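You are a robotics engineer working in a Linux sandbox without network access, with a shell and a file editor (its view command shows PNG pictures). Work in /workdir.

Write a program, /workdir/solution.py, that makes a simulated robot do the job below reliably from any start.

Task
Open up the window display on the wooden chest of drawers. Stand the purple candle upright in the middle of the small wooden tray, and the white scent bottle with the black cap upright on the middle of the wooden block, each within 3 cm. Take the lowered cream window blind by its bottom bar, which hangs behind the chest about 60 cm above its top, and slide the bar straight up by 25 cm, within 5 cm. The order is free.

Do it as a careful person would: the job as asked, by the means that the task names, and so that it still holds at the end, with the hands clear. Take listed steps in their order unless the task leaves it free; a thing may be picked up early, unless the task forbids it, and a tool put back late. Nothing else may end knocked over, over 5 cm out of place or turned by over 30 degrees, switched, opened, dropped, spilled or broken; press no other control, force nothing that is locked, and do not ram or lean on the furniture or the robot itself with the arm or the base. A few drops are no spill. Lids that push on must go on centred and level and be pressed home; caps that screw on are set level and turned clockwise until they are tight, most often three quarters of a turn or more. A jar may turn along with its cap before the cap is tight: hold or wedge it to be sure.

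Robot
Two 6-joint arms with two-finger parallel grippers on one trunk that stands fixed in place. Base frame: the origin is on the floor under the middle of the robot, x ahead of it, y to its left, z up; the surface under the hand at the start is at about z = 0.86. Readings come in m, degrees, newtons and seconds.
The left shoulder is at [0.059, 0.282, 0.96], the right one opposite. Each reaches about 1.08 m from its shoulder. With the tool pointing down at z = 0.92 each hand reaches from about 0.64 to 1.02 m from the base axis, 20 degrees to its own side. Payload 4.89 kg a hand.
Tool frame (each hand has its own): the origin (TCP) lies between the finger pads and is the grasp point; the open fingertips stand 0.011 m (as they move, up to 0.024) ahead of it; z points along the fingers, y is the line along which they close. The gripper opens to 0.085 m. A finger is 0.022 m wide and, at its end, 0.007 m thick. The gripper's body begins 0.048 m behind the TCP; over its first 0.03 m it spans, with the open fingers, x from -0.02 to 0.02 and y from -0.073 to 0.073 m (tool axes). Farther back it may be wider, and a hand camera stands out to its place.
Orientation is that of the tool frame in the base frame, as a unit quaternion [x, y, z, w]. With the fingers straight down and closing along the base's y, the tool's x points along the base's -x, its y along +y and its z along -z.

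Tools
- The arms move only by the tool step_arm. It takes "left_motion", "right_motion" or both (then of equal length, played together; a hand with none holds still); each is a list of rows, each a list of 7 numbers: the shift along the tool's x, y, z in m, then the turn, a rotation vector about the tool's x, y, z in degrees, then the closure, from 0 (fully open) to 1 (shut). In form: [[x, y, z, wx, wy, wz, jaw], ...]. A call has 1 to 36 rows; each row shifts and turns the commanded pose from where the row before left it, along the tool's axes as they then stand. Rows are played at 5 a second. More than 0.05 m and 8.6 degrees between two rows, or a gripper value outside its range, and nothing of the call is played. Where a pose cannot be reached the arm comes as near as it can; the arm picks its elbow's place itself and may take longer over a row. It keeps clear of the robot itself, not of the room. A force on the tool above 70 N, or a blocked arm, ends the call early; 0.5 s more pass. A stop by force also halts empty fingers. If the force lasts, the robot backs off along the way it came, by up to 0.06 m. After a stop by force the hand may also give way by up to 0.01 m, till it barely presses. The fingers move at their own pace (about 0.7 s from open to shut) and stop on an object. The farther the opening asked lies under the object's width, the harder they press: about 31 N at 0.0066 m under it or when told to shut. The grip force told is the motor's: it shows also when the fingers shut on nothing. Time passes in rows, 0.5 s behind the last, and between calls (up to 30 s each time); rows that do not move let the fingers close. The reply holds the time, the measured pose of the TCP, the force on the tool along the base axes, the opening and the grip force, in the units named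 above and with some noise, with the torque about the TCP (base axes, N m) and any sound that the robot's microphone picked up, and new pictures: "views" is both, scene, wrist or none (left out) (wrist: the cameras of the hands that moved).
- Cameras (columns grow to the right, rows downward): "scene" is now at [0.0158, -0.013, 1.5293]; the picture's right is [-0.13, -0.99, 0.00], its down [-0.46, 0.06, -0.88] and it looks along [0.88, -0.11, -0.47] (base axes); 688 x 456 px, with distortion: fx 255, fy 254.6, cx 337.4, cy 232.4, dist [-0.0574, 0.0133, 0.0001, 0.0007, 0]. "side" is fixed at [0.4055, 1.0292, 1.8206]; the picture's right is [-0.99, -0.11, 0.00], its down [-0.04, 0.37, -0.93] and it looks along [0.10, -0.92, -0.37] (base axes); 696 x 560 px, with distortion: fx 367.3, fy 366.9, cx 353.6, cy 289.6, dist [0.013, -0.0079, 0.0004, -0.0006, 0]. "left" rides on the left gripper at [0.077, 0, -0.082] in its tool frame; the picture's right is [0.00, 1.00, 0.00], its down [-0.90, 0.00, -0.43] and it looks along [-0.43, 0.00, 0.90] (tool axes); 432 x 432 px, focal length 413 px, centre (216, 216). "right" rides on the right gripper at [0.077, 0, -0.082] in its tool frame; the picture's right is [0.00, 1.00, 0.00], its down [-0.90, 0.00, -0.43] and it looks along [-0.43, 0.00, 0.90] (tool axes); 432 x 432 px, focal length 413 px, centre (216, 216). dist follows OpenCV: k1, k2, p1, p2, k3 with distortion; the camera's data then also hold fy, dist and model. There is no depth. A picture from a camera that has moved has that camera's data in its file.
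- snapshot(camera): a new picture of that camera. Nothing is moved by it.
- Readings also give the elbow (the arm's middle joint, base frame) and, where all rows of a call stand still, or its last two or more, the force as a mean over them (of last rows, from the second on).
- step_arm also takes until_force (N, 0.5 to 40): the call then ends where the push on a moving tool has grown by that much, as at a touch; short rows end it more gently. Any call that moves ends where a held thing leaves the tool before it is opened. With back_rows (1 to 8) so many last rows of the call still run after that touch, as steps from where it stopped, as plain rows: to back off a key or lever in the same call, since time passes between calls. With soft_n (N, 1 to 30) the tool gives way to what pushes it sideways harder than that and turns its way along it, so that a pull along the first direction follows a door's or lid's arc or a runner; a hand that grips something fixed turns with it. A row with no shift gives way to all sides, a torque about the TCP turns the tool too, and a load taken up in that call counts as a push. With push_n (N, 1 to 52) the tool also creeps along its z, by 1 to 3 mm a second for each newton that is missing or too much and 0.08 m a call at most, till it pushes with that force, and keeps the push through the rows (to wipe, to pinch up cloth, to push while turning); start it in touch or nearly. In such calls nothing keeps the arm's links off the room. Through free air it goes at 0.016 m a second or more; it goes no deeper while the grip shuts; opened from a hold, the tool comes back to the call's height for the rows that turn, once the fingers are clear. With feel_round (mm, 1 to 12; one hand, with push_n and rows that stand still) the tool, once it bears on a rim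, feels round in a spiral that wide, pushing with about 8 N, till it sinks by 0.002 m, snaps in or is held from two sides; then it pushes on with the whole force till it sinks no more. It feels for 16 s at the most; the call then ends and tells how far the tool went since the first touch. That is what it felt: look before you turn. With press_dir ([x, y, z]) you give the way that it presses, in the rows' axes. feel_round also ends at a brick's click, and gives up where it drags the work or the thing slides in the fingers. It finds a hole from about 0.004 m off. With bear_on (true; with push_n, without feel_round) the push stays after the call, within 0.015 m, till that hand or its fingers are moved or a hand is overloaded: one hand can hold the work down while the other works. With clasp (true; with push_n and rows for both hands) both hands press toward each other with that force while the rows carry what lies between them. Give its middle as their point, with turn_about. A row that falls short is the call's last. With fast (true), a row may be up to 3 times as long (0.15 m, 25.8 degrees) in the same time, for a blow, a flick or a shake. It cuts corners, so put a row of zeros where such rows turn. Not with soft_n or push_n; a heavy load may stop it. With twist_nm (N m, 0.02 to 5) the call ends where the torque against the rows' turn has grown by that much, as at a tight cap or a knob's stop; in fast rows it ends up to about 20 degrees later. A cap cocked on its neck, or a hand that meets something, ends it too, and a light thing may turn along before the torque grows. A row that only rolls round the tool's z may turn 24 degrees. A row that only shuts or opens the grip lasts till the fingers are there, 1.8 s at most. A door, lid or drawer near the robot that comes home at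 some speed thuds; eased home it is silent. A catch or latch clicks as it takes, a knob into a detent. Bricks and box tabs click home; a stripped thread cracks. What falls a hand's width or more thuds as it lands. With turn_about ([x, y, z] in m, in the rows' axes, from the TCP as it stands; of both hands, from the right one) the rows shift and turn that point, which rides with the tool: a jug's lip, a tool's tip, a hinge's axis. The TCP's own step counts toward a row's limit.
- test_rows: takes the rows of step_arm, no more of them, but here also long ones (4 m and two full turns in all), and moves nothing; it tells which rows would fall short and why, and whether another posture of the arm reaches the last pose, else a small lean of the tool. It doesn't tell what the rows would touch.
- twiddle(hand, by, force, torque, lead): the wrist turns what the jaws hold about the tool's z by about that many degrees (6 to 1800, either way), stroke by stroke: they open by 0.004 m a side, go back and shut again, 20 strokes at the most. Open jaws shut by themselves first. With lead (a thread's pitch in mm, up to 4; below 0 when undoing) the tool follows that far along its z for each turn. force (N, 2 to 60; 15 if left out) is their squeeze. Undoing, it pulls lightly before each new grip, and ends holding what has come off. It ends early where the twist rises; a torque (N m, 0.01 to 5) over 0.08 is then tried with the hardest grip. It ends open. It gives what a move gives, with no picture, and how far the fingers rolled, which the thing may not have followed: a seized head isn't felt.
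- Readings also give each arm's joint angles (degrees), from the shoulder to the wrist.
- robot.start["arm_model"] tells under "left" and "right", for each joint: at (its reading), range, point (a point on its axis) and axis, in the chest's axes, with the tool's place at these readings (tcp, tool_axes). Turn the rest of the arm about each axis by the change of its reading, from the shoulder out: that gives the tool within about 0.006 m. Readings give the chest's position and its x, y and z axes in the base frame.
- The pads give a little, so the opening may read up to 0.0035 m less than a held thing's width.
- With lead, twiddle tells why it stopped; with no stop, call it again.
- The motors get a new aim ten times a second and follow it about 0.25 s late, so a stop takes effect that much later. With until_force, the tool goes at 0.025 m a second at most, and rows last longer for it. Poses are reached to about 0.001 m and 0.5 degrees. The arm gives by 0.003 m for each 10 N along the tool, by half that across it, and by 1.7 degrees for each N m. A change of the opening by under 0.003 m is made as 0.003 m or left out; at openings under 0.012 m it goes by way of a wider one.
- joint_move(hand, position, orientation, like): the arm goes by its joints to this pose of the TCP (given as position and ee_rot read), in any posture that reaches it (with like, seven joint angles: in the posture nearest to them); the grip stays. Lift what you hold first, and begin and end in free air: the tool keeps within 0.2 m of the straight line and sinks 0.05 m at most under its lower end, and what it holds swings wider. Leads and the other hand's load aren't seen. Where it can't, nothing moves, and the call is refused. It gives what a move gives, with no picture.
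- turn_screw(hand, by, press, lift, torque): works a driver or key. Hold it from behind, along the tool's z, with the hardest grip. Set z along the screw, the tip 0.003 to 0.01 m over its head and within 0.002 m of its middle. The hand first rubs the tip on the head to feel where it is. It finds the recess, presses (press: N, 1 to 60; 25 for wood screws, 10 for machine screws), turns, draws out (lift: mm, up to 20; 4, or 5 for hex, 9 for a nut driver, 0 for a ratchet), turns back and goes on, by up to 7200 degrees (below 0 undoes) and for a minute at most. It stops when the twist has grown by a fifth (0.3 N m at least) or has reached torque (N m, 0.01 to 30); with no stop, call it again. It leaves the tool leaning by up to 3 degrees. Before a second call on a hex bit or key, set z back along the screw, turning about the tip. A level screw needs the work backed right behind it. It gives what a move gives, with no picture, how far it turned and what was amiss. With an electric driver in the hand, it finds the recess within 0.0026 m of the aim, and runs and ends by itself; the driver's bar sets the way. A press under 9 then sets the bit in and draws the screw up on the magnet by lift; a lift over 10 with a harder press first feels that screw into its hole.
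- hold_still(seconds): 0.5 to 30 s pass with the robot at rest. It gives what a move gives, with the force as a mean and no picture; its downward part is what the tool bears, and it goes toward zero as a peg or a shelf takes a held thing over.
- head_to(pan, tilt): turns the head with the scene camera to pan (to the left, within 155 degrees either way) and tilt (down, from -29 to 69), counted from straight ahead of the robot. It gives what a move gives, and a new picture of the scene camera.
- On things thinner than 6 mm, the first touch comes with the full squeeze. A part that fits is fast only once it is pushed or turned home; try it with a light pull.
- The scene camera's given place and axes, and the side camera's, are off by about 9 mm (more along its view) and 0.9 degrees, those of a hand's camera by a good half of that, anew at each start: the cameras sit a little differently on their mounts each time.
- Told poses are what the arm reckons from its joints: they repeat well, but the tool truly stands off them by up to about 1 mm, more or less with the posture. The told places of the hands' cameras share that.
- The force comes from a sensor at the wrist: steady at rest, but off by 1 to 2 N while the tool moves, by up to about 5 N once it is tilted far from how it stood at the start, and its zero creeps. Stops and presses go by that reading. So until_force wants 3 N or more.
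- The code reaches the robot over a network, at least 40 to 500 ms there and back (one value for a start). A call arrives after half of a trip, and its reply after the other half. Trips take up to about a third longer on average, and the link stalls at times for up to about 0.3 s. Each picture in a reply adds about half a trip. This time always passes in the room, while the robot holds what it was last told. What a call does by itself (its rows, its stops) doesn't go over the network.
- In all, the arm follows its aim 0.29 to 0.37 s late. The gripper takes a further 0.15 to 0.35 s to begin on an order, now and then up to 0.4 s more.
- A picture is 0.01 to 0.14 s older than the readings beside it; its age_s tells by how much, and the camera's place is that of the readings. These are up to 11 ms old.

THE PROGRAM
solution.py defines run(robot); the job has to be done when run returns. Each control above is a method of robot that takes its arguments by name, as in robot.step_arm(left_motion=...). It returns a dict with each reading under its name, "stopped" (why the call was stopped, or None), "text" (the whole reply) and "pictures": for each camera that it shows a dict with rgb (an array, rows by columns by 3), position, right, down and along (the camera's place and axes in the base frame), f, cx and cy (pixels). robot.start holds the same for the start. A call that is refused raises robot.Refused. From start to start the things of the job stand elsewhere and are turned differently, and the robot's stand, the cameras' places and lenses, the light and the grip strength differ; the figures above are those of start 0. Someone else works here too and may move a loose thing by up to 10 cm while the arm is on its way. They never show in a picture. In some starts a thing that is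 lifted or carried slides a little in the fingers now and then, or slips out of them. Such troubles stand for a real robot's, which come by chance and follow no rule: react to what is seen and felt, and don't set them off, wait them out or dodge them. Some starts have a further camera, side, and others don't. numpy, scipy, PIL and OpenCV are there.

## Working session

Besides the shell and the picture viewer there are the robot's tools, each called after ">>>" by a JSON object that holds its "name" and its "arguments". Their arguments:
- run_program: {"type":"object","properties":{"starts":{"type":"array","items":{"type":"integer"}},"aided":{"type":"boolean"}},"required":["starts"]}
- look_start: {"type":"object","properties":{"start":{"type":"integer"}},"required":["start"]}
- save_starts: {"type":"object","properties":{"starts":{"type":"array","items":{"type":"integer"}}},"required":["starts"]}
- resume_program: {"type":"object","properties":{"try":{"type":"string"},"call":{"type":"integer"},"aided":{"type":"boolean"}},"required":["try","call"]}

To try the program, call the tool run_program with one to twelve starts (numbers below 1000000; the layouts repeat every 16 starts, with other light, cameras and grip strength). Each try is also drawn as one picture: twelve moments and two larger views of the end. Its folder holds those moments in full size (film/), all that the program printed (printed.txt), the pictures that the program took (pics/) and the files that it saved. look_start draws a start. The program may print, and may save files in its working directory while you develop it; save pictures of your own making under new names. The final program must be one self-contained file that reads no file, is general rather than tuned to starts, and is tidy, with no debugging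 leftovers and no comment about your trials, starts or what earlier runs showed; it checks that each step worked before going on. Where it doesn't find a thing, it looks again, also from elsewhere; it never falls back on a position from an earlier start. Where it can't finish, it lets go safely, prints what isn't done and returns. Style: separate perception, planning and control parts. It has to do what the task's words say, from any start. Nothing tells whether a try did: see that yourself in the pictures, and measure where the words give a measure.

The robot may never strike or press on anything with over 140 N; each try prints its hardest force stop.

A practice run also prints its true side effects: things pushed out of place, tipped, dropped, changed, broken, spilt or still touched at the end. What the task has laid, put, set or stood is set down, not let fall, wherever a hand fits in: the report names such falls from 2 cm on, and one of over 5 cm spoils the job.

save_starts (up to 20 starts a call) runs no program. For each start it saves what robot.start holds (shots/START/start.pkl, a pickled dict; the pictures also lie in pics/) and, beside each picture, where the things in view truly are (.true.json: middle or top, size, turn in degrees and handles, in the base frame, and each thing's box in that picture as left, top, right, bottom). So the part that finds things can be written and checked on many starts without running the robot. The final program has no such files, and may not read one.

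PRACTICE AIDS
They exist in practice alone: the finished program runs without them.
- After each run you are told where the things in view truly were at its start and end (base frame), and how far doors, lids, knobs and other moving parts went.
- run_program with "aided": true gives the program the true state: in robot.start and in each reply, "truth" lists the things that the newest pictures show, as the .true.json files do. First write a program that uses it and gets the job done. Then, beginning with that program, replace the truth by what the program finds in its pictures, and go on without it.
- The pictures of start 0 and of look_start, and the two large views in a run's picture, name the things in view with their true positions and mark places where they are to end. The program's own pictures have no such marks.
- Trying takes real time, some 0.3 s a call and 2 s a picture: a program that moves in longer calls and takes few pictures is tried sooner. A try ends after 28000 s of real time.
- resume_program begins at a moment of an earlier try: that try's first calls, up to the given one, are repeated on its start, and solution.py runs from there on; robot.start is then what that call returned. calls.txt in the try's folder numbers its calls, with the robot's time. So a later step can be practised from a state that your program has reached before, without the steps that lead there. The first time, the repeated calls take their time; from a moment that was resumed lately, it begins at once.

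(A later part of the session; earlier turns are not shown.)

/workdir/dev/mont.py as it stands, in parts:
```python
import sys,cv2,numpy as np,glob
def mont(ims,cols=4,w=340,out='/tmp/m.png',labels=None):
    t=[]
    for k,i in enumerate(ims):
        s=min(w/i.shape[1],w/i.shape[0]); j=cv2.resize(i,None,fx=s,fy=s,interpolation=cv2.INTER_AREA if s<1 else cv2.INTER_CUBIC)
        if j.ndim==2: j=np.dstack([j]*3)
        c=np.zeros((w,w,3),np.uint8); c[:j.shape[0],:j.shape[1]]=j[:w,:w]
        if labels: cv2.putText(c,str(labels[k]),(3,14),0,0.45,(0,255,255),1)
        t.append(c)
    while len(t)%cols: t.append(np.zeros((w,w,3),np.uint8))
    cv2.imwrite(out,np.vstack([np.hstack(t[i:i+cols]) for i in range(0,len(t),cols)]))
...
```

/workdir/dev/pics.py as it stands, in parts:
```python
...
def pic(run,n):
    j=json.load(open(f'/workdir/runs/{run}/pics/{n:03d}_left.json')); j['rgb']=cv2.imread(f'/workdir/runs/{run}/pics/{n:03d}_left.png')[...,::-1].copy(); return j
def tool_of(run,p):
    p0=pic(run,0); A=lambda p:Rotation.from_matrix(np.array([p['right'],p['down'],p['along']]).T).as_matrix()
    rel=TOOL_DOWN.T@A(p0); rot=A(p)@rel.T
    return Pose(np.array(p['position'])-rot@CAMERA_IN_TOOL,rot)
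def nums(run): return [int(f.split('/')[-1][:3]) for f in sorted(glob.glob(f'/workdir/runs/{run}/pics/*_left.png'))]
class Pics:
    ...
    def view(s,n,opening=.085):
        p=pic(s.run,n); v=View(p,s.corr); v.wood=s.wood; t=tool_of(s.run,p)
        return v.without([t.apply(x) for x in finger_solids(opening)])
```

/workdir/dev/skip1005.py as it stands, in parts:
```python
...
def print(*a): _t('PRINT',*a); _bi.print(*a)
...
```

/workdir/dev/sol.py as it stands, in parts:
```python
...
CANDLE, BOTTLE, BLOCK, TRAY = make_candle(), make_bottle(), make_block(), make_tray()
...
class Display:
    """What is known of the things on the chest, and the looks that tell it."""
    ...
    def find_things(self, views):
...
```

```bash
cd /workdir/dev; python3 - <<'E'
from pics import *
r='022_start2013'; n=nums(r); print(n)
sel=n[8:14]; ims=[pic(r,k)['rgb'][...,::-1].copy() for k in sel]
for k,i in zip(sel,ims): cv2.putText(i,str(k),(5,20),0,.7,(0,0,255),2); print(k,tool_of(r,pic(r,k)).pos.round(3))
cv2.imwrite('/tmp/m.png',cv2.resize(np.vstack([np.hstack(ims[:3]),np.hstack(ims[3:])]),None,fx=.8,fy=.8))
E
awk 'NR>22&&NR<45{printf "%s:%s ",$1,$2}' ../runs/022_start2013/calls.txt
```

```text
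[0, 4, 5, 7, 22, 25, 27, 30, 33, 36, 39, 46, 48, 51, 53, 56, 58, 61, 64, 67, 73, 80, 82, 85, 87, 89, 92, 95, 99, 101, 108, 115, 117, 120, 122, 124, 127]
33 [0.486 0.224 1.132]
36 [0.424 0.11  1.131]
39 [0.424 0.11  1.008]
46 [0.349 0.319 1.35 ]
48 [0.349 0.08  1.351]
51 [ 0.503 -0.091  1.141]
23:46.4 24:57.3 25:58.2 26:59.1 27:60.8 28:61.8 29:64.4 30:65.3 31:66.9 32:69.7 33:72.3 34:74.9 35:75.9 36:78.1 37:79.1 38:88.7 39:89.7 40:92.5 41:93.5 42:96.3 43:97.3 44:100.2 
```

View /tmp/m.png

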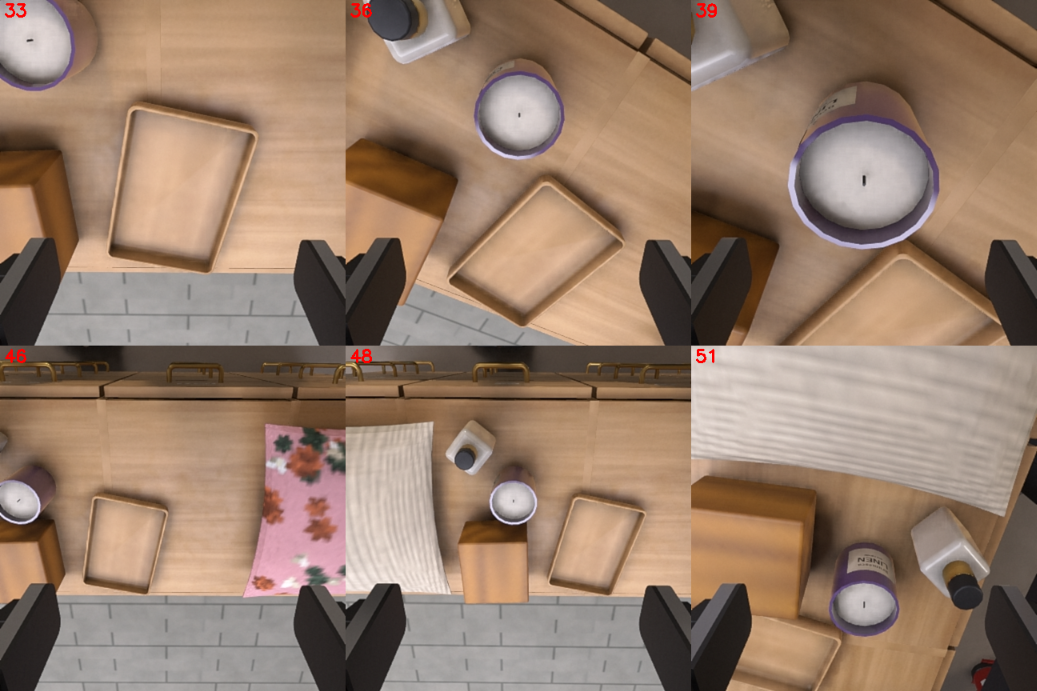

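View /workdir/runs/022_start2012/film.png

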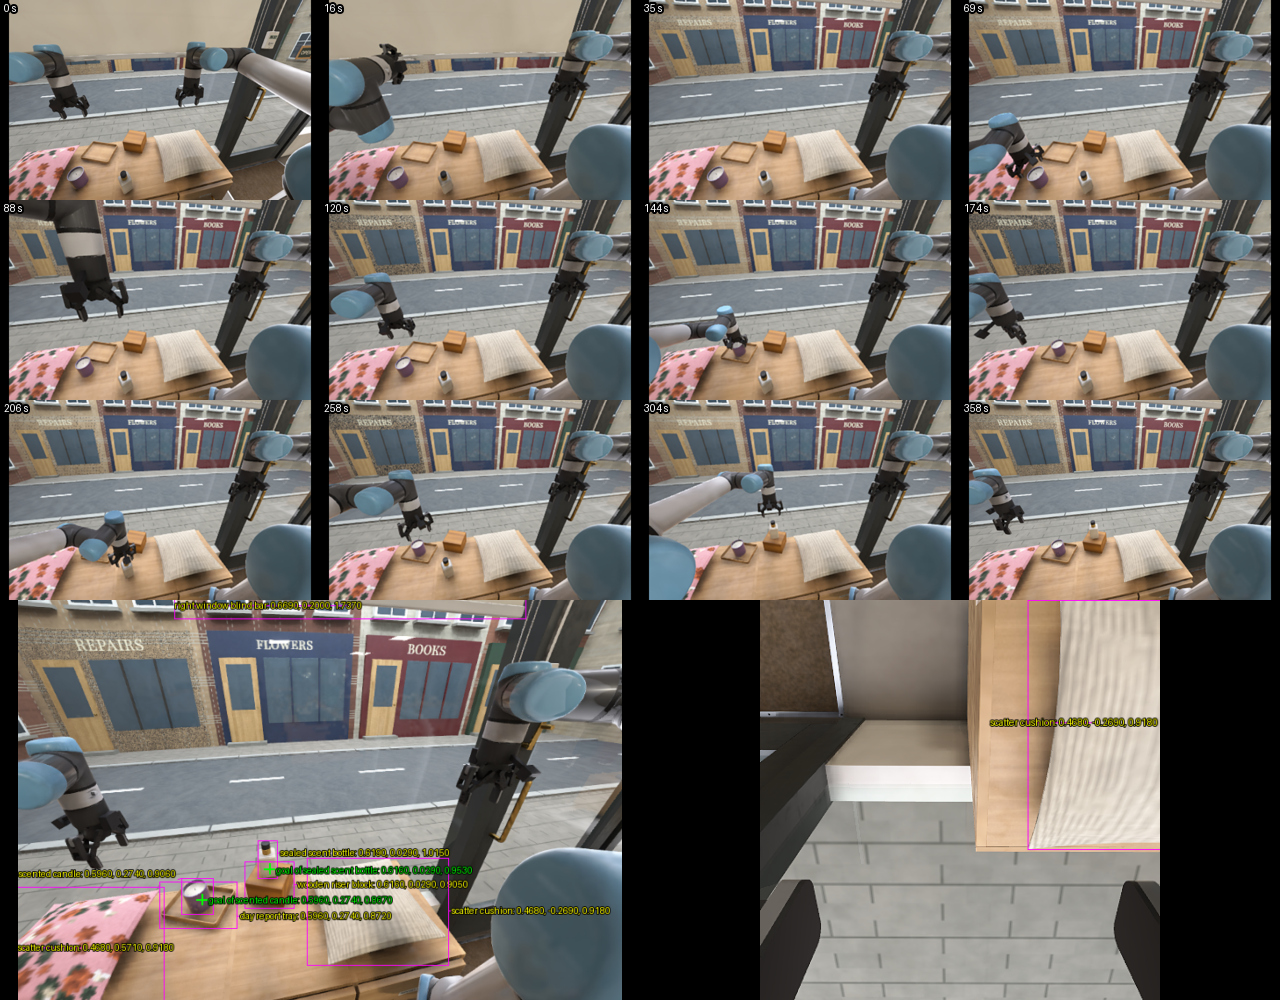

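```bash
cd /workdir/dev; python3 - <<'E'
from pics import *
np.set_printoptions(precision=3,suppress=True)
Q=Pics('022_start2013'); D=Display(None,None,None,np.array([.688,.25,1.485]))
for ns in ((27,30),(46,48)):
    D.find_things([Q.view(n) for n in ns]); print(ns,D.poses[CANDLE].pos,D.poses[BOTTLE].pos)
E
```

```text
(27, 30) [0.424 0.109 0.86 ] [0.396 0.002 0.86 ]
(46, 48) [0.476 0.07  0.86 ] [0.396 0.002 0.86 ]
```

>>> {"name": "run_program", "arguments": {"starts": [2024,2025,2026,2027,3101,3202,3303,3404,3505,3606,3707,3808]}}

```text
start 2024: the program ran to its end; ended at 145 s after 63 calls; force stops 0; side effects: none; picture: runs/023_start2024/film.png
truly, at the start (base frame, m): scented candle middle [0.369, 0.408, 0.902], turned 26.0 degrees; day report tray middle [0.588, 0.34, 0.872], turned 90.0 degrees; sealed scent bottle middle [0.367, 0.18, 0.925], turned 146.0 degrees; wooden riser block middle [0.594, 0.116, 0.905], turned 2.0 degrees; right window blind bar middle [0.669, 0.25, 1.485], slid to 0.0 (shut 0.0, open 0.875); scatter cushion middle [0.468, -0.219, 0.918]
truly, at the end (base frame, m): scented candle middle [0.592, 0.34, 0.906], turned -48.0 degrees; day report tray middle [0.588, 0.34, 0.872], turned 90.0 degrees; sealed scent bottle middle [0.597, 0.115, 1.015], turned -180.0 degrees; wooden riser block middle [0.594, 0.116, 0.905], turned 2.0 degrees; right window blind bar middle [0.669, 0.25, 1.739], slid to 0.2537 (shut 0.0, open 0.875)
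truly, parts that move: right window blind bar slides from 0 (shut) to 875 (open) mm: 0 at the start, 0 to 253.7 on the way, 253.7 at the end; knee s drawer slides from 0 (shut) to 296 (open) mm: 0 at the start, 0 to 0 on the way, 0 at the end; ankle s drawer slides from 0 (shut) to 296 (open) mm: 0 at the start, 0 to 0 on the way, 0 at the end; knee m drawer slides from 0 (shut) to 296 (open) mm: 0 at the start, 0 to 0 on the way, 0 at the end; wool s drawer slides from 0 (shut) to 296 (open) mm: 0 at the start, 0 to 0 on the way, 0 at the end; wool m drawer slides from 0 (shut) to 296 (open) mm: 0 at the start, 0 to 0 on the way, 0 at the end
The blind is up, the candle stands in the tray and the bottle on the block.

start 2025: the program ran to its end; ended at 143 s after 64 calls; force stops 0; side effects: none; picture: runs/023_start2025/film.png
truly, at the start (base frame, m): scented candle middle [0.392, 0.402, 0.902], turned 140.0 degrees; day report tray middle [0.57, 0.271, 0.872], turned -93.0 degrees; sealed scent bottle middle [0.338, 0.149, 0.925], turned 16.0 degrees; wooden riser block middle [0.487, 0.044, 0.905], turned 15.0 degrees; right window blind bar middle [0.669, 0.25, 1.485], slid to 0.0 (shut 0.0, open 0.875); scatter cushion middle [0.468, -0.219, 0.918]
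truly, at the end (base frame, m): scented candle middle [0.569, 0.272, 0.906], turned 77.0 degrees; day report tray middle [0.57, 0.271, 0.872], turned -93.0 degrees; sealed scent bottle middle [0.485, 0.044, 1.015], turned 0.0 degrees; wooden riser block middle [0.487, 0.044, 0.905], turned 15.0 degrees; right window blind bar middle [0.669, 0.25, 1.737], slid to 0.2524 (shut 0.0, open 0.875)
truly, parts that move: right window blind bar slides from 0 (shut) to 875 (open) mm: 0 at the start, 0 to 252.4 on the way, 252.4 at the end; knee s drawer slides from 0 (shut) to 296 (open) mm: 0 at the start, 0 to 0 on the way, 0 at the end; ankle s drawer slides from 0 (shut) to 296 (open) mm: 0 at the start, 0 to 0 on the way, 0 at the end; knee m drawer slides from 0 (shut) to 296 (open) mm: 0 at the start, 0 to 0 on the way, 0 at the end; wool s drawer slides from 0 (shut) to 296 (open) mm: 0 at the start, 0 to 0 on the way, 0 at the end; wool m drawer slides from 0 (shut) to 296 (open) mm: 0 at the start, 0 to 0 on the way, 0 at the end
The blind is up, the candle stands in the tray and the bottle on the block.

start 2026: the program ran to its end; ended at 142 s after 63 calls; force stops 0; side effects: none; picture: runs/023_start2026/film.png
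truly, at the start (base frame, m): scented candle middle [0.393, 0.345, 0.902], turned -115.0 degrees; day report tray middle [0.605, 0.339, 0.872], turned 93.0 degrees; sealed scent bottle middle [0.437, -0.001, 0.925], turned 41.0 degrees; wooden riser block middle [0.635, 0.124, 0.905], turned 26.0 degrees; right window blind bar middle [0.719, 0.25, 1.485], slid to 0.0 (shut 0.0, open 0.875); scatter cushion middle [0.518, -0.219, 0.918]
truly, at the end (base frame, m): scented candle middle [0.6, 0.34, 0.906], turned -114.0 degrees; day report tray middle [0.605, 0.339, 0.872], turned 93.0 degrees; sealed scent bottle middle [0.635, 0.124, 1.015], turned 0.0 degrees; wooden riser block middle [0.635, 0.124, 0.905], turned 26.0 degrees; right window blind bar middle [0.719, 0.25, 1.735], slid to 0.2502 (shut 0.0, open 0.875)
truly, parts that move: right window blind bar slides from 0 (shut) to 875 (open) mm: 0 at the start, 0 to 250.2 on the way, 250.2 at the end; knee s drawer slides from 0 (shut) to 296 (open) mm: 0 at the start, 0 to 0 on the way, 0 at the end; wool s drawer slides from 0 (shut) to 296 (open) mm: 0 at the start, 0 to 0 on the way, 0 at the end; ankle s drawer slides from 0 (shut) to 296 (open) mm: 0 at the start, 0 to 0 on the way, 0 at the end; knee m drawer slides from 0 (shut) to 296 (open) mm: 0 at the start, 0 to 0 on the way, 0 at the end; sport s drawer slides from 0 (shut) to 296 (open) mm: 0 at the start, 0 to 0 on the way, 0 at the end; wool m drawer slides from 0 (shut) to 296 (open) mm: 0 at the start, 0 to 0 on the way, 0 at the end
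The blind is up, the candle stands in the tray and the bottle on the block.

start 2027: the program ran to its end; ended at 149 s after 69 calls; force stops 0; side effects: none; picture: runs/023_start2027/film.png
truly, at the start (base frame, m): scented candle middle [0.346, 0.248, 0.902], turned 93.0 degrees; day report tray middle [0.537, 0.292, 0.872], turned 62.0 degrees; sealed scent bottle middle [0.341, 0.024, 0.925], turned -6.0 degrees; wooden riser block middle [0.457, 0.068, 0.905], turned 0.0 degrees; right window blind bar middle [0.669, 0.25, 1.485], slid to 0.0 (shut 0.0, open 0.875); scatter cushion middle [0.468, -0.219, 0.918]
truly, at the end (base frame, m): scented candle middle [0.535, 0.295, 0.906], turned 4.0 degrees; day report tray middle [0.552, 0.29, 0.872], turned 69.0 degrees; sealed scent bottle middle [0.456, 0.069, 1.015], turned 0.0 degrees; wooden riser block middle [0.457, 0.068, 0.905], turned 0.0 degrees; right window blind bar middle [0.669, 0.25, 1.737], slid to 0.2525 (shut 0.0, open 0.875)
truly, parts that move: right window blind bar slides from 0 (shut) to 875 (open) mm: 0 at the start, 0 to 252.5 on the way, 252.5 at the end; knee s drawer slides from 0 (shut) to 296 (open) mm: 0 at the start, 0 to 0 on the way, 0 at the end; wool s drawer slides from 0 (shut) to 296 (open) mm: 0 at the start, 0 to 0 on the way, 0 at the end; knee m drawer slides from 0 (shut) to 296 (open) mm: 0 at the start, 0 to 0 on the way, 0 at the end; wool m drawer slides from 0 (shut) to 296 (open) mm: 0 at the start, 0 to 0 on the way, 0 at the end; sport s drawer slides from 0 (shut) to 296 (open) mm: 0 at the start, 0 to 0 on the way, 0 at the end
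The blind is up, the candle stands in the tray and the bottle on the block.

start 3101: the program ran to its end; ended at 140 s after 63 calls; force stops 0; side effects: none; picture: runs/023_start3101/film.png
truly, at the start (base frame, m): scented candle middle [0.426, 0.108, 0.902], turned -10.0 degrees; day report tray middle [0.601, 0.223, 0.872], turned 168.0 degrees; sealed scent bottle middle [0.397, 0.001, 0.925], turned 141.0 degrees; wooden riser block middle [0.614, 0.035, 0.905], turned 2.0 degrees; right window blind bar middle [0.719, 0.25, 1.485], slid to 0.0 (shut 0.0, open 0.875); scatter cushion middle [0.518, -0.219, 0.918]
truly, at the end (base frame, m): scented candle middle [0.6, 0.221, 0.906], turned -3.0 degrees; day report tray middle [0.601, 0.223, 0.872], turned 168.0 degrees; sealed scent bottle middle [0.614, 0.033, 1.015], turned 91.0 degrees; wooden riser block middle [0.614, 0.035, 0.905], turned 2.0 degrees; right window blind bar middle [0.719, 0.25, 1.736], slid to 0.251 (shut 0.0, open 0.875)
truly, parts that move: right window blind bar slides from 0 (shut) to 875 (open) mm: 0 at the start, 0 to 251 on the way, 251 at the end; wool s drawer slides from 0 (shut) to 296 (open) mm: 0 at the start, 0 to 0 on the way, 0 at the end; sport s drawer slides from 0 (shut) to 296 (open) mm: 0 at the start, 0 to 0 on the way, 0 at the end; wool m drawer slides from 0 (shut) to 296 (open) mm: 0 at the start, 0 to 0 on the way, 0 at the end; knee s drawer slides from 0 (shut) to 296 (open) mm: 0 at the start, 0 to 0 on the way, 0 at the end
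The blind is up, the candle stands in the tray and the bottle on the block.

start 3202: the program ran to its end; ended at 143 s after 63 calls; force stops 0; side effects: none; picture: runs/023_start3202/film.png
truly, at the start (base frame, m): scented candle middle [0.515, 0.324, 0.902], turned 9.0 degrees; day report tray middle [0.69, 0.327, 0.872], turned 97.0 degrees; sealed scent bottle middle [0.474, 0.132, 0.925], turned 56.0 degrees; wooden riser block middle [0.674, 0.136, 0.905], turned 92.0 degrees; right window blind bar middle [0.769, 0.3, 1.485], slid to 0.0 (shut 0.0, open 0.875); scatter cushion middle [0.568, -0.169, 0.918]
truly, at the end (base frame, m): scented candle middle [0.686, 0.331, 0.906], turned 11.0 degrees; day report tray middle [0.69, 0.327, 0.872], turned 97.0 degrees; sealed scent bottle middle [0.672, 0.139, 1.015], turned 90.0 degrees; wooden riser block middle [0.674, 0.136, 0.905], turned 92.0 degrees; right window blind bar middle [0.769, 0.3, 1.735], slid to 0.2499 (shut 0.0, open 0.875)
truly, parts that move: right window blind bar slides from 0 (shut) to 875 (open) mm: 0 at the start, 0 to 249.9 on the way, 249.9 at the end; knee s drawer slides from 0 (shut) to 296 (open) mm: 0 at the start, 0 to 0 on the way, 0 at the end; wool s drawer slides from 0 (shut) to 296 (open) mm: 0 at the start, 0 to 0 on the way, 0 at the end; ankle s drawer slides from 0 (shut) to 296 (open) mm: 0 at the start, 0 to 0 on the way, 0 at the end; wool m drawer slides from 0 (shut) to 296 (open) mm: 0 at the start, 0 to 0 on the way, 0 at the end; sport s drawer slides from 0 (shut) to 296 (open) mm: 0 at the start, 0 to 0 on the way, 0 at the end
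The blind is up, the candle stands in the tray and the bottle on the block.

start 3303: the program ran to its end; ended at 151 s after 64 calls; force stops 0; side effects: none; picture: runs/023_start3303/film.png
truly, at the start (base frame, m): scented candle middle [0.316, 0.238, 0.902], turned -101.0 degrees; day report tray middle [0.505, 0.315, 0.872], turned -77.0 degrees; sealed scent bottle middle [0.438, 0.085, 0.925], turned -179.0 degrees; wooden riser block middle [0.604, 0.042, 0.905], turned -17.0 degrees; right window blind bar middle [0.669, 0.25, 1.485], slid to 0.0 (shut 0.0, open 0.875); scatter cushion middle [0.468, -0.219, 0.918]
truly, at the end (base frame, m): scented candle middle [0.506, 0.312, 0.906], turned -97.0 degrees; day report tray middle [0.505, 0.315, 0.872], turned -77.0 degrees; sealed scent bottle middle [0.606, 0.037, 1.015], turned -180.0 degrees; wooden riser block middle [0.604, 0.042, 0.905], turned -17.0 degrees; right window blind bar middle [0.669, 0.25, 1.738], slid to 0.2532 (shut 0.0, open 0.875)
truly, parts that move: right window blind bar slides from 0 (shut) to 875 (open) mm: 0 at the start, 0 to 253.2 on the way, 253.2 at the end; knee s drawer slides from 0 (shut) to 296 (open) mm: 0 at the start, 0 to 0 on the way, 0 at the end; wool s drawer slides from 0 (shut) to 296 (open) mm: 0 at the start, 0 to 0 on the way, 0 at the end; knee m drawer slides from 0 (shut) to 296 (open) mm: 0 at the start, 0 to 0 on the way, 0 at the end; wool m drawer slides from 0 (shut) to 296 (open) mm: 0 at the start, 0 to 0 on the way, 0 at the end; sport s drawer slides from 0 (shut) to 296 (open) mm: 0 at the start, 0 to 0 on the way, 0 at the end
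The blind is up, the candle stands in the tray and the bottle on the block.

start 3404: the program ran to its end; ended at 143 s after 63 calls; force stops 0; side effects: none; picture: runs/023_start3404/film.png
truly, at the start (base frame, m): scented candle middle [0.415, 0.335, 0.902], turned -170.0 degrees; day report tray middle [0.596, 0.274, 0.872], turned -110.0 degrees; sealed scent bottle middle [0.347, 0.084, 0.925], turned 26.0 degrees; wooden riser block middle [0.616, 0.029, 0.905], turned 68.0 degrees; right window blind bar middle [0.669, 0.2, 1.485], slid to 0.0 (shut 0.0, open 0.875); scatter cushion middle [0.468, -0.269, 0.918]; scatter cushion middle [0.468, 0.571, 0.918]
truly, at the end (base frame, m): scented candle middle [0.595, 0.275, 0.906], turned -176.0 degrees; day report tray middle [0.596, 0.274, 0.872], turned -110.0 degrees; sealed scent bottle middle [0.617, 0.03, 1.015], turned 0.0 degrees; wooden riser block middle [0.616, 0.029, 0.905], turned 68.0 degrees; right window blind bar middle [0.669, 0.2, 1.737], slid to 0.2518 (shut 0.0, open 0.875); scatter cushion middle [0.468, -0.269, 0.918]
truly, parts that move: right window blind bar slides from 0 (shut) to 875 (open) mm: 0 at the start, 0 to 251.8 on the way, 251.8 at the end; knee s drawer slides from 0 (shut) to 296 (open) mm: 0 at the start, 0 to 0 on the way, 0 at the end; wool s drawer slides from 0 (shut) to 296 (open) mm: 0 at the start, 0 to 0 on the way, 0 at the end; knee m drawer slides from 0 (shut) to 296 (open) mm: 0 at the start, 0 to 0 on the way, 0 at the end; wool m drawer slides from 0 (shut) to 296 (open) mm: 0 at the start, 0 to 0 on the way, 0 at the end
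The blind is up, the candle stands in the tray and the bottle on the block.

start 3505: the program ran to its end; ended at 138 s after 64 calls; force stops 0; side effects: none; picture: runs/023_start3505/film.png
truly, at the start (base frame, m): scented candle middle [0.424, 0.391, 0.902], turned 81.0 degrees; day report tray middle [0.638, 0.382, 0.872], turned 174.0 degrees; sealed scent bottle middle [0.386, 0.27, 0.925], turned -8.0 degrees; wooden riser block middle [0.436, 0.084, 0.905], turned 101.0 degrees; right window blind bar middle [0.719, 0.3, 1.485], slid to 0.0 (shut 0.0, open 0.875); scatter cushion middle [0.518, -0.169, 0.918]
truly, at the end (base frame, m): scented candle middle [0.64, 0.381, 0.906], turned 58.0 degrees; day report tray middle [0.638, 0.382, 0.872], turned 174.0 degrees; sealed scent bottle middle [0.436, 0.083, 1.015], turned -2.0 degrees; wooden riser block middle [0.436, 0.084, 0.905], turned 101.0 degrees; right window blind bar middle [0.719, 0.3, 1.738], slid to 0.2536 (shut 0.0, open 0.875)
truly, parts that move: right window blind bar slides from 0 (shut) to 875 (open) mm: 0 at the start, 0 to 253.6 on the way, 253.6 at the end; knee s drawer slides from 0 (shut) to 296 (open) mm: 0 at the start, 0 to 0 on the way, 0 at the end; wool s drawer slides from 0 (shut) to 296 (open) mm: 0 at the start, 0 to 0 on the way, 0 at the end; ankle s drawer slides from 0 (shut) to 296 (open) mm: 0 at the start, 0 to 0 on the way, 0 at the end; knee m drawer slides from 0 (shut) to 296 (open) mm: 0 at the start, 0 to 0 on the way, 0 at the end; sport s drawer slides from 0 (shut) to 296 (open) mm: 0 at the start, 0 to 0 on the way, 0 at the end
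The blind is up, the candle stands in the tray and the bottle on the block.

start 3606: the program ran to its end; ended at 149 s after 68 calls; force stops 0; side effects: none; picture: runs/023_start3606/film.png
truly, at the start (base frame, m): scented candle middle [0.44, 0.245, 0.902], turned -124.0 degrees; day report tray middle [0.616, 0.314, 0.872], turned -178.0 degrees; sealed scent bottle middle [0.439, 0.059, 0.925], turned 5.0 degrees; wooden riser block middle [0.618, 0.083, 0.905], turned 48.0 degrees; right window blind bar middle [0.719, 0.25, 1.485], slid to 0.0 (shut 0.0, open 0.875); scatter cushion middle [0.518, -0.219, 0.918]
truly, at the end (base frame, m): scented candle middle [0.616, 0.312, 0.906], turned -122.0 degrees; day report tray middle [0.616, 0.314, 0.872], turned -178.0 degrees; sealed scent bottle middle [0.618, 0.082, 1.015], turned 0.0 degrees; wooden riser block middle [0.618, 0.083, 0.905], turned 48.0 degrees; right window blind bar middle [0.719, 0.25, 1.737], slid to 0.2521 (shut 0.0, open 0.875)
truly, parts that move: right window blind bar slides from 0 (shut) to 875 (open) mm: 0 at the start, 0 to 252.1 on the way, 252.1 at the end; knee s drawer slides from 0 (shut) to 296 (open) mm: 0 at the start, 0 to 0 on the way, 0 at the end; wool s drawer slides from 0 (shut) to 296 (open) mm: 0 at the start, 0 to 0 on the way, 0 at the end; wool m drawer slides from 0 (shut) to 296 (open) mm: 0 at the start, 0 to 0 on the way, 0 at the end; knee m drawer slides from 0 (shut) to 296 (open) mm: 0 at the start, 0 to 0 on the way, 0 at the end; sport s drawer slides from 0 (shut) to 296 (open) mm: 0 at the start, 0 to 0 on the way, 0 at the end
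The blind is up, the candle stands in the tray and the bottle on the block.

start 3707: the program ran to its end; ended at 135 s after 64 calls; force stops 0; side effects: none; picture: runs/023_start3707/film.png
truly, at the start (base frame, m): scented candle middle [0.346, 0.248, 0.902], turned 93.0 degrees; day report tray middle [0.537, 0.292, 0.872], turned 62.0 degrees; sealed scent bottle middle [0.341, 0.024, 0.925], turned -6.0 degrees; wooden riser block middle [0.457, 0.068, 0.905], turned 0.0 degrees; right window blind bar middle [0.669, 0.25, 1.485], slid to 0.0 (shut 0.0, open 0.875); scatter cushion middle [0.468, -0.219, 0.918]
truly, at the end (base frame, m): scented candle middle [0.535, 0.292, 0.906], turned 92.0 degrees; day report tray middle [0.537, 0.292, 0.872], turned 62.0 degrees; sealed scent bottle middle [0.456, 0.068, 1.015], turned 0.0 degrees; wooden riser block middle [0.457, 0.068, 0.905], turned 0.0 degrees; right window blind bar middle [0.669, 0.25, 1.737], slid to 0.2526 (shut 0.0, open 0.875)
truly, parts that move: right window blind bar slides from 0 (shut) to 875 (open) mm: 0 at the start, 0 to 252.6 on the way, 252.6 at the end; knee s drawer slides from 0 (shut) to 296 (open) mm: 0 at the start, 0 to 0 on the way, 0 at the end; wool s drawer slides from 0 (shut) to 296 (open) mm: 0 at the start, 0 to 0 on the way, 0 at the end; knee m drawer slides from 0 (shut) to 296 (open) mm: 0 at the start, 0 to 0 on the way, 0 at the end; wool m drawer slides from 0 (shut) to 296 (open) mm: 0 at the start, 0 to 0 on the way, 0 at the end; sport s drawer slides from 0 (shut) to 296 (open) mm: 0 at the start, 0 to 0 on the way, 0 at the end
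The blind is up, the candle stands in the tray and the bottle on the block.

start 3808: the program ran to its end; ended at 164 s after 63 calls; force stops 0; side effects: none; picture: runs/023_start3808/film.png
truly, at the start (base frame, m): scented candle middle [0.454, 0.333, 0.902], turned 16.0 degrees; day report tray middle [0.636, 0.242, 0.872], turned 156.0 degrees; sealed scent bottle middle [0.385, 0.129, 0.925], turned -32.0 degrees; wooden riser block middle [0.641, 0.035, 0.905], turned -118.0 degrees; right window blind bar middle [0.719, 0.25, 1.485], slid to 0.0 (shut 0.0, open 0.875); scatter cushion middle [0.518, -0.219, 0.918]
truly, at the end (base frame, m): scented candle middle [0.636, 0.239, 0.906], turned 50.0 degrees; day report tray middle [0.636, 0.242, 0.872], turned 156.0 degrees; sealed scent bottle middle [0.643, 0.036, 1.015], turned -1.0 degrees; wooden riser block middle [0.641, 0.035, 0.905], turned -118.0 degrees; right window blind bar middle [0.719, 0.25, 1.74], slid to 0.2548 (shut 0.0, open 0.875)
truly, parts that move: right window blind bar slides from 0 (shut) to 875 (open) mm: 0 at the start, 0 to 254.8 on the way, 254.8 at the end; knee s drawer slides from 0 (shut) to 296 (open) mm: 0 at the start, 0 to 0 on the way, 0 at the end; wool s drawer slides from 0 (shut) to 296 (open) mm: 0 at the start, 0 to 0 on the way, 0 at the end; ankle s drawer slides from 0 (shut) to 296 (open) mm: 0 at the start, 0 to 0 on the way, 0 at the end; wool m drawer slides from 0 (shut) to 296 (open) mm: 0 at the start, 0 to 0 on the way, 0 at the end
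The blind is up, the candle stands in the tray and the bottle on the block.
```

```bash
cd /workdir/dev; python3 - <<'E'
from pics import *
np.set_printoptions(precision=3,suppress=True)
r='023_start2027'; n=nums(r); print(n)
sel=n[8:16]; ims=[pic(r,k)['rgb'][...,::-1].copy() for k in sel]
for k,i in zip(sel,ims): cv2.putText(i,str(k),(5,20),0,.7,(0,0,255),2)
cv2.imwrite('/tmp/m.png',cv2.resize(np.vstack([np.hstack(ims[:4]),np.hstack(ims[4:])]),None,fx=.65,fy=.65))
E
cd ..; cmp solution.py runs/023_start3808/solution.py && cmp solution.py runs/022_start2012/solution.py && echo same; awk 'length>110' solution.py | wc -l; grep -nE "truth|pickle|imwrite|imread|[^.]open\(|TODO|trial|earlier run" solution.py; grep -n "print(" solution.py
```

```text
[0, 4, 5, 7, 22, 24, 27, 29, 32, 35, 38, 41, 44, 52, 58, 61, 64, 68, 71, 79, 86, 89]
same
0
1086:    def open(self, opening=MAX_OPENING):
1472:            print(f"Setback: {setback}; looking again.")
1482:            print(f"The {shape.name} is set down, but doesn't yet stand on its place.")
1536:        print(f"The work on the blind ended early: {trouble}")
1543:        print(f"The robot refused a call: {refusal}")
1552:        print(f"Not done: {'; '.join(undone)}.")
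1554:        print("The blind is up, the candle stands in the tray and the bottle on the block.")
```

View /tmp/m.png

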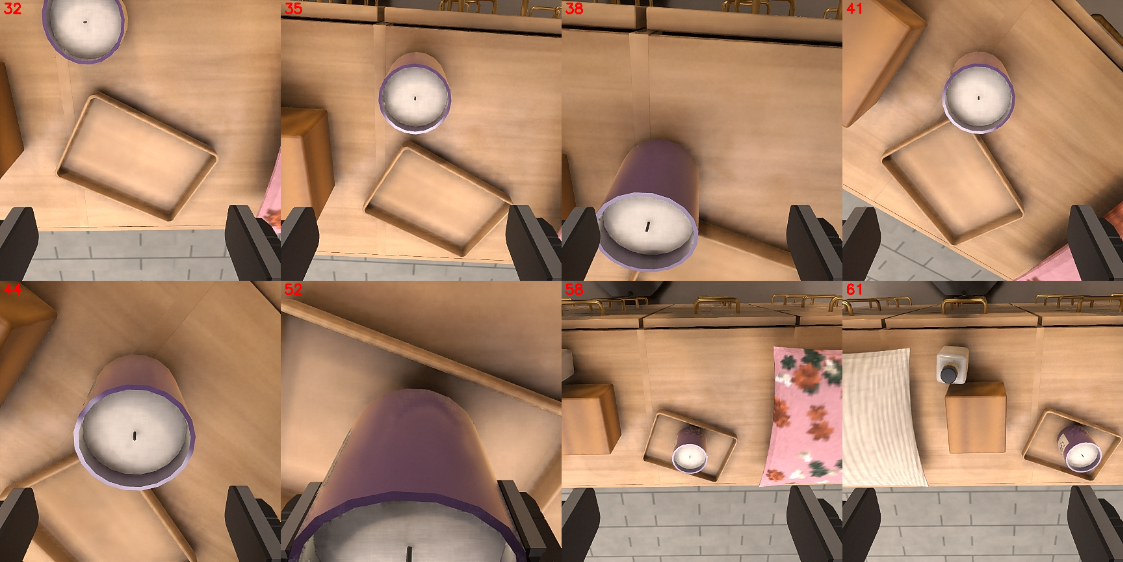

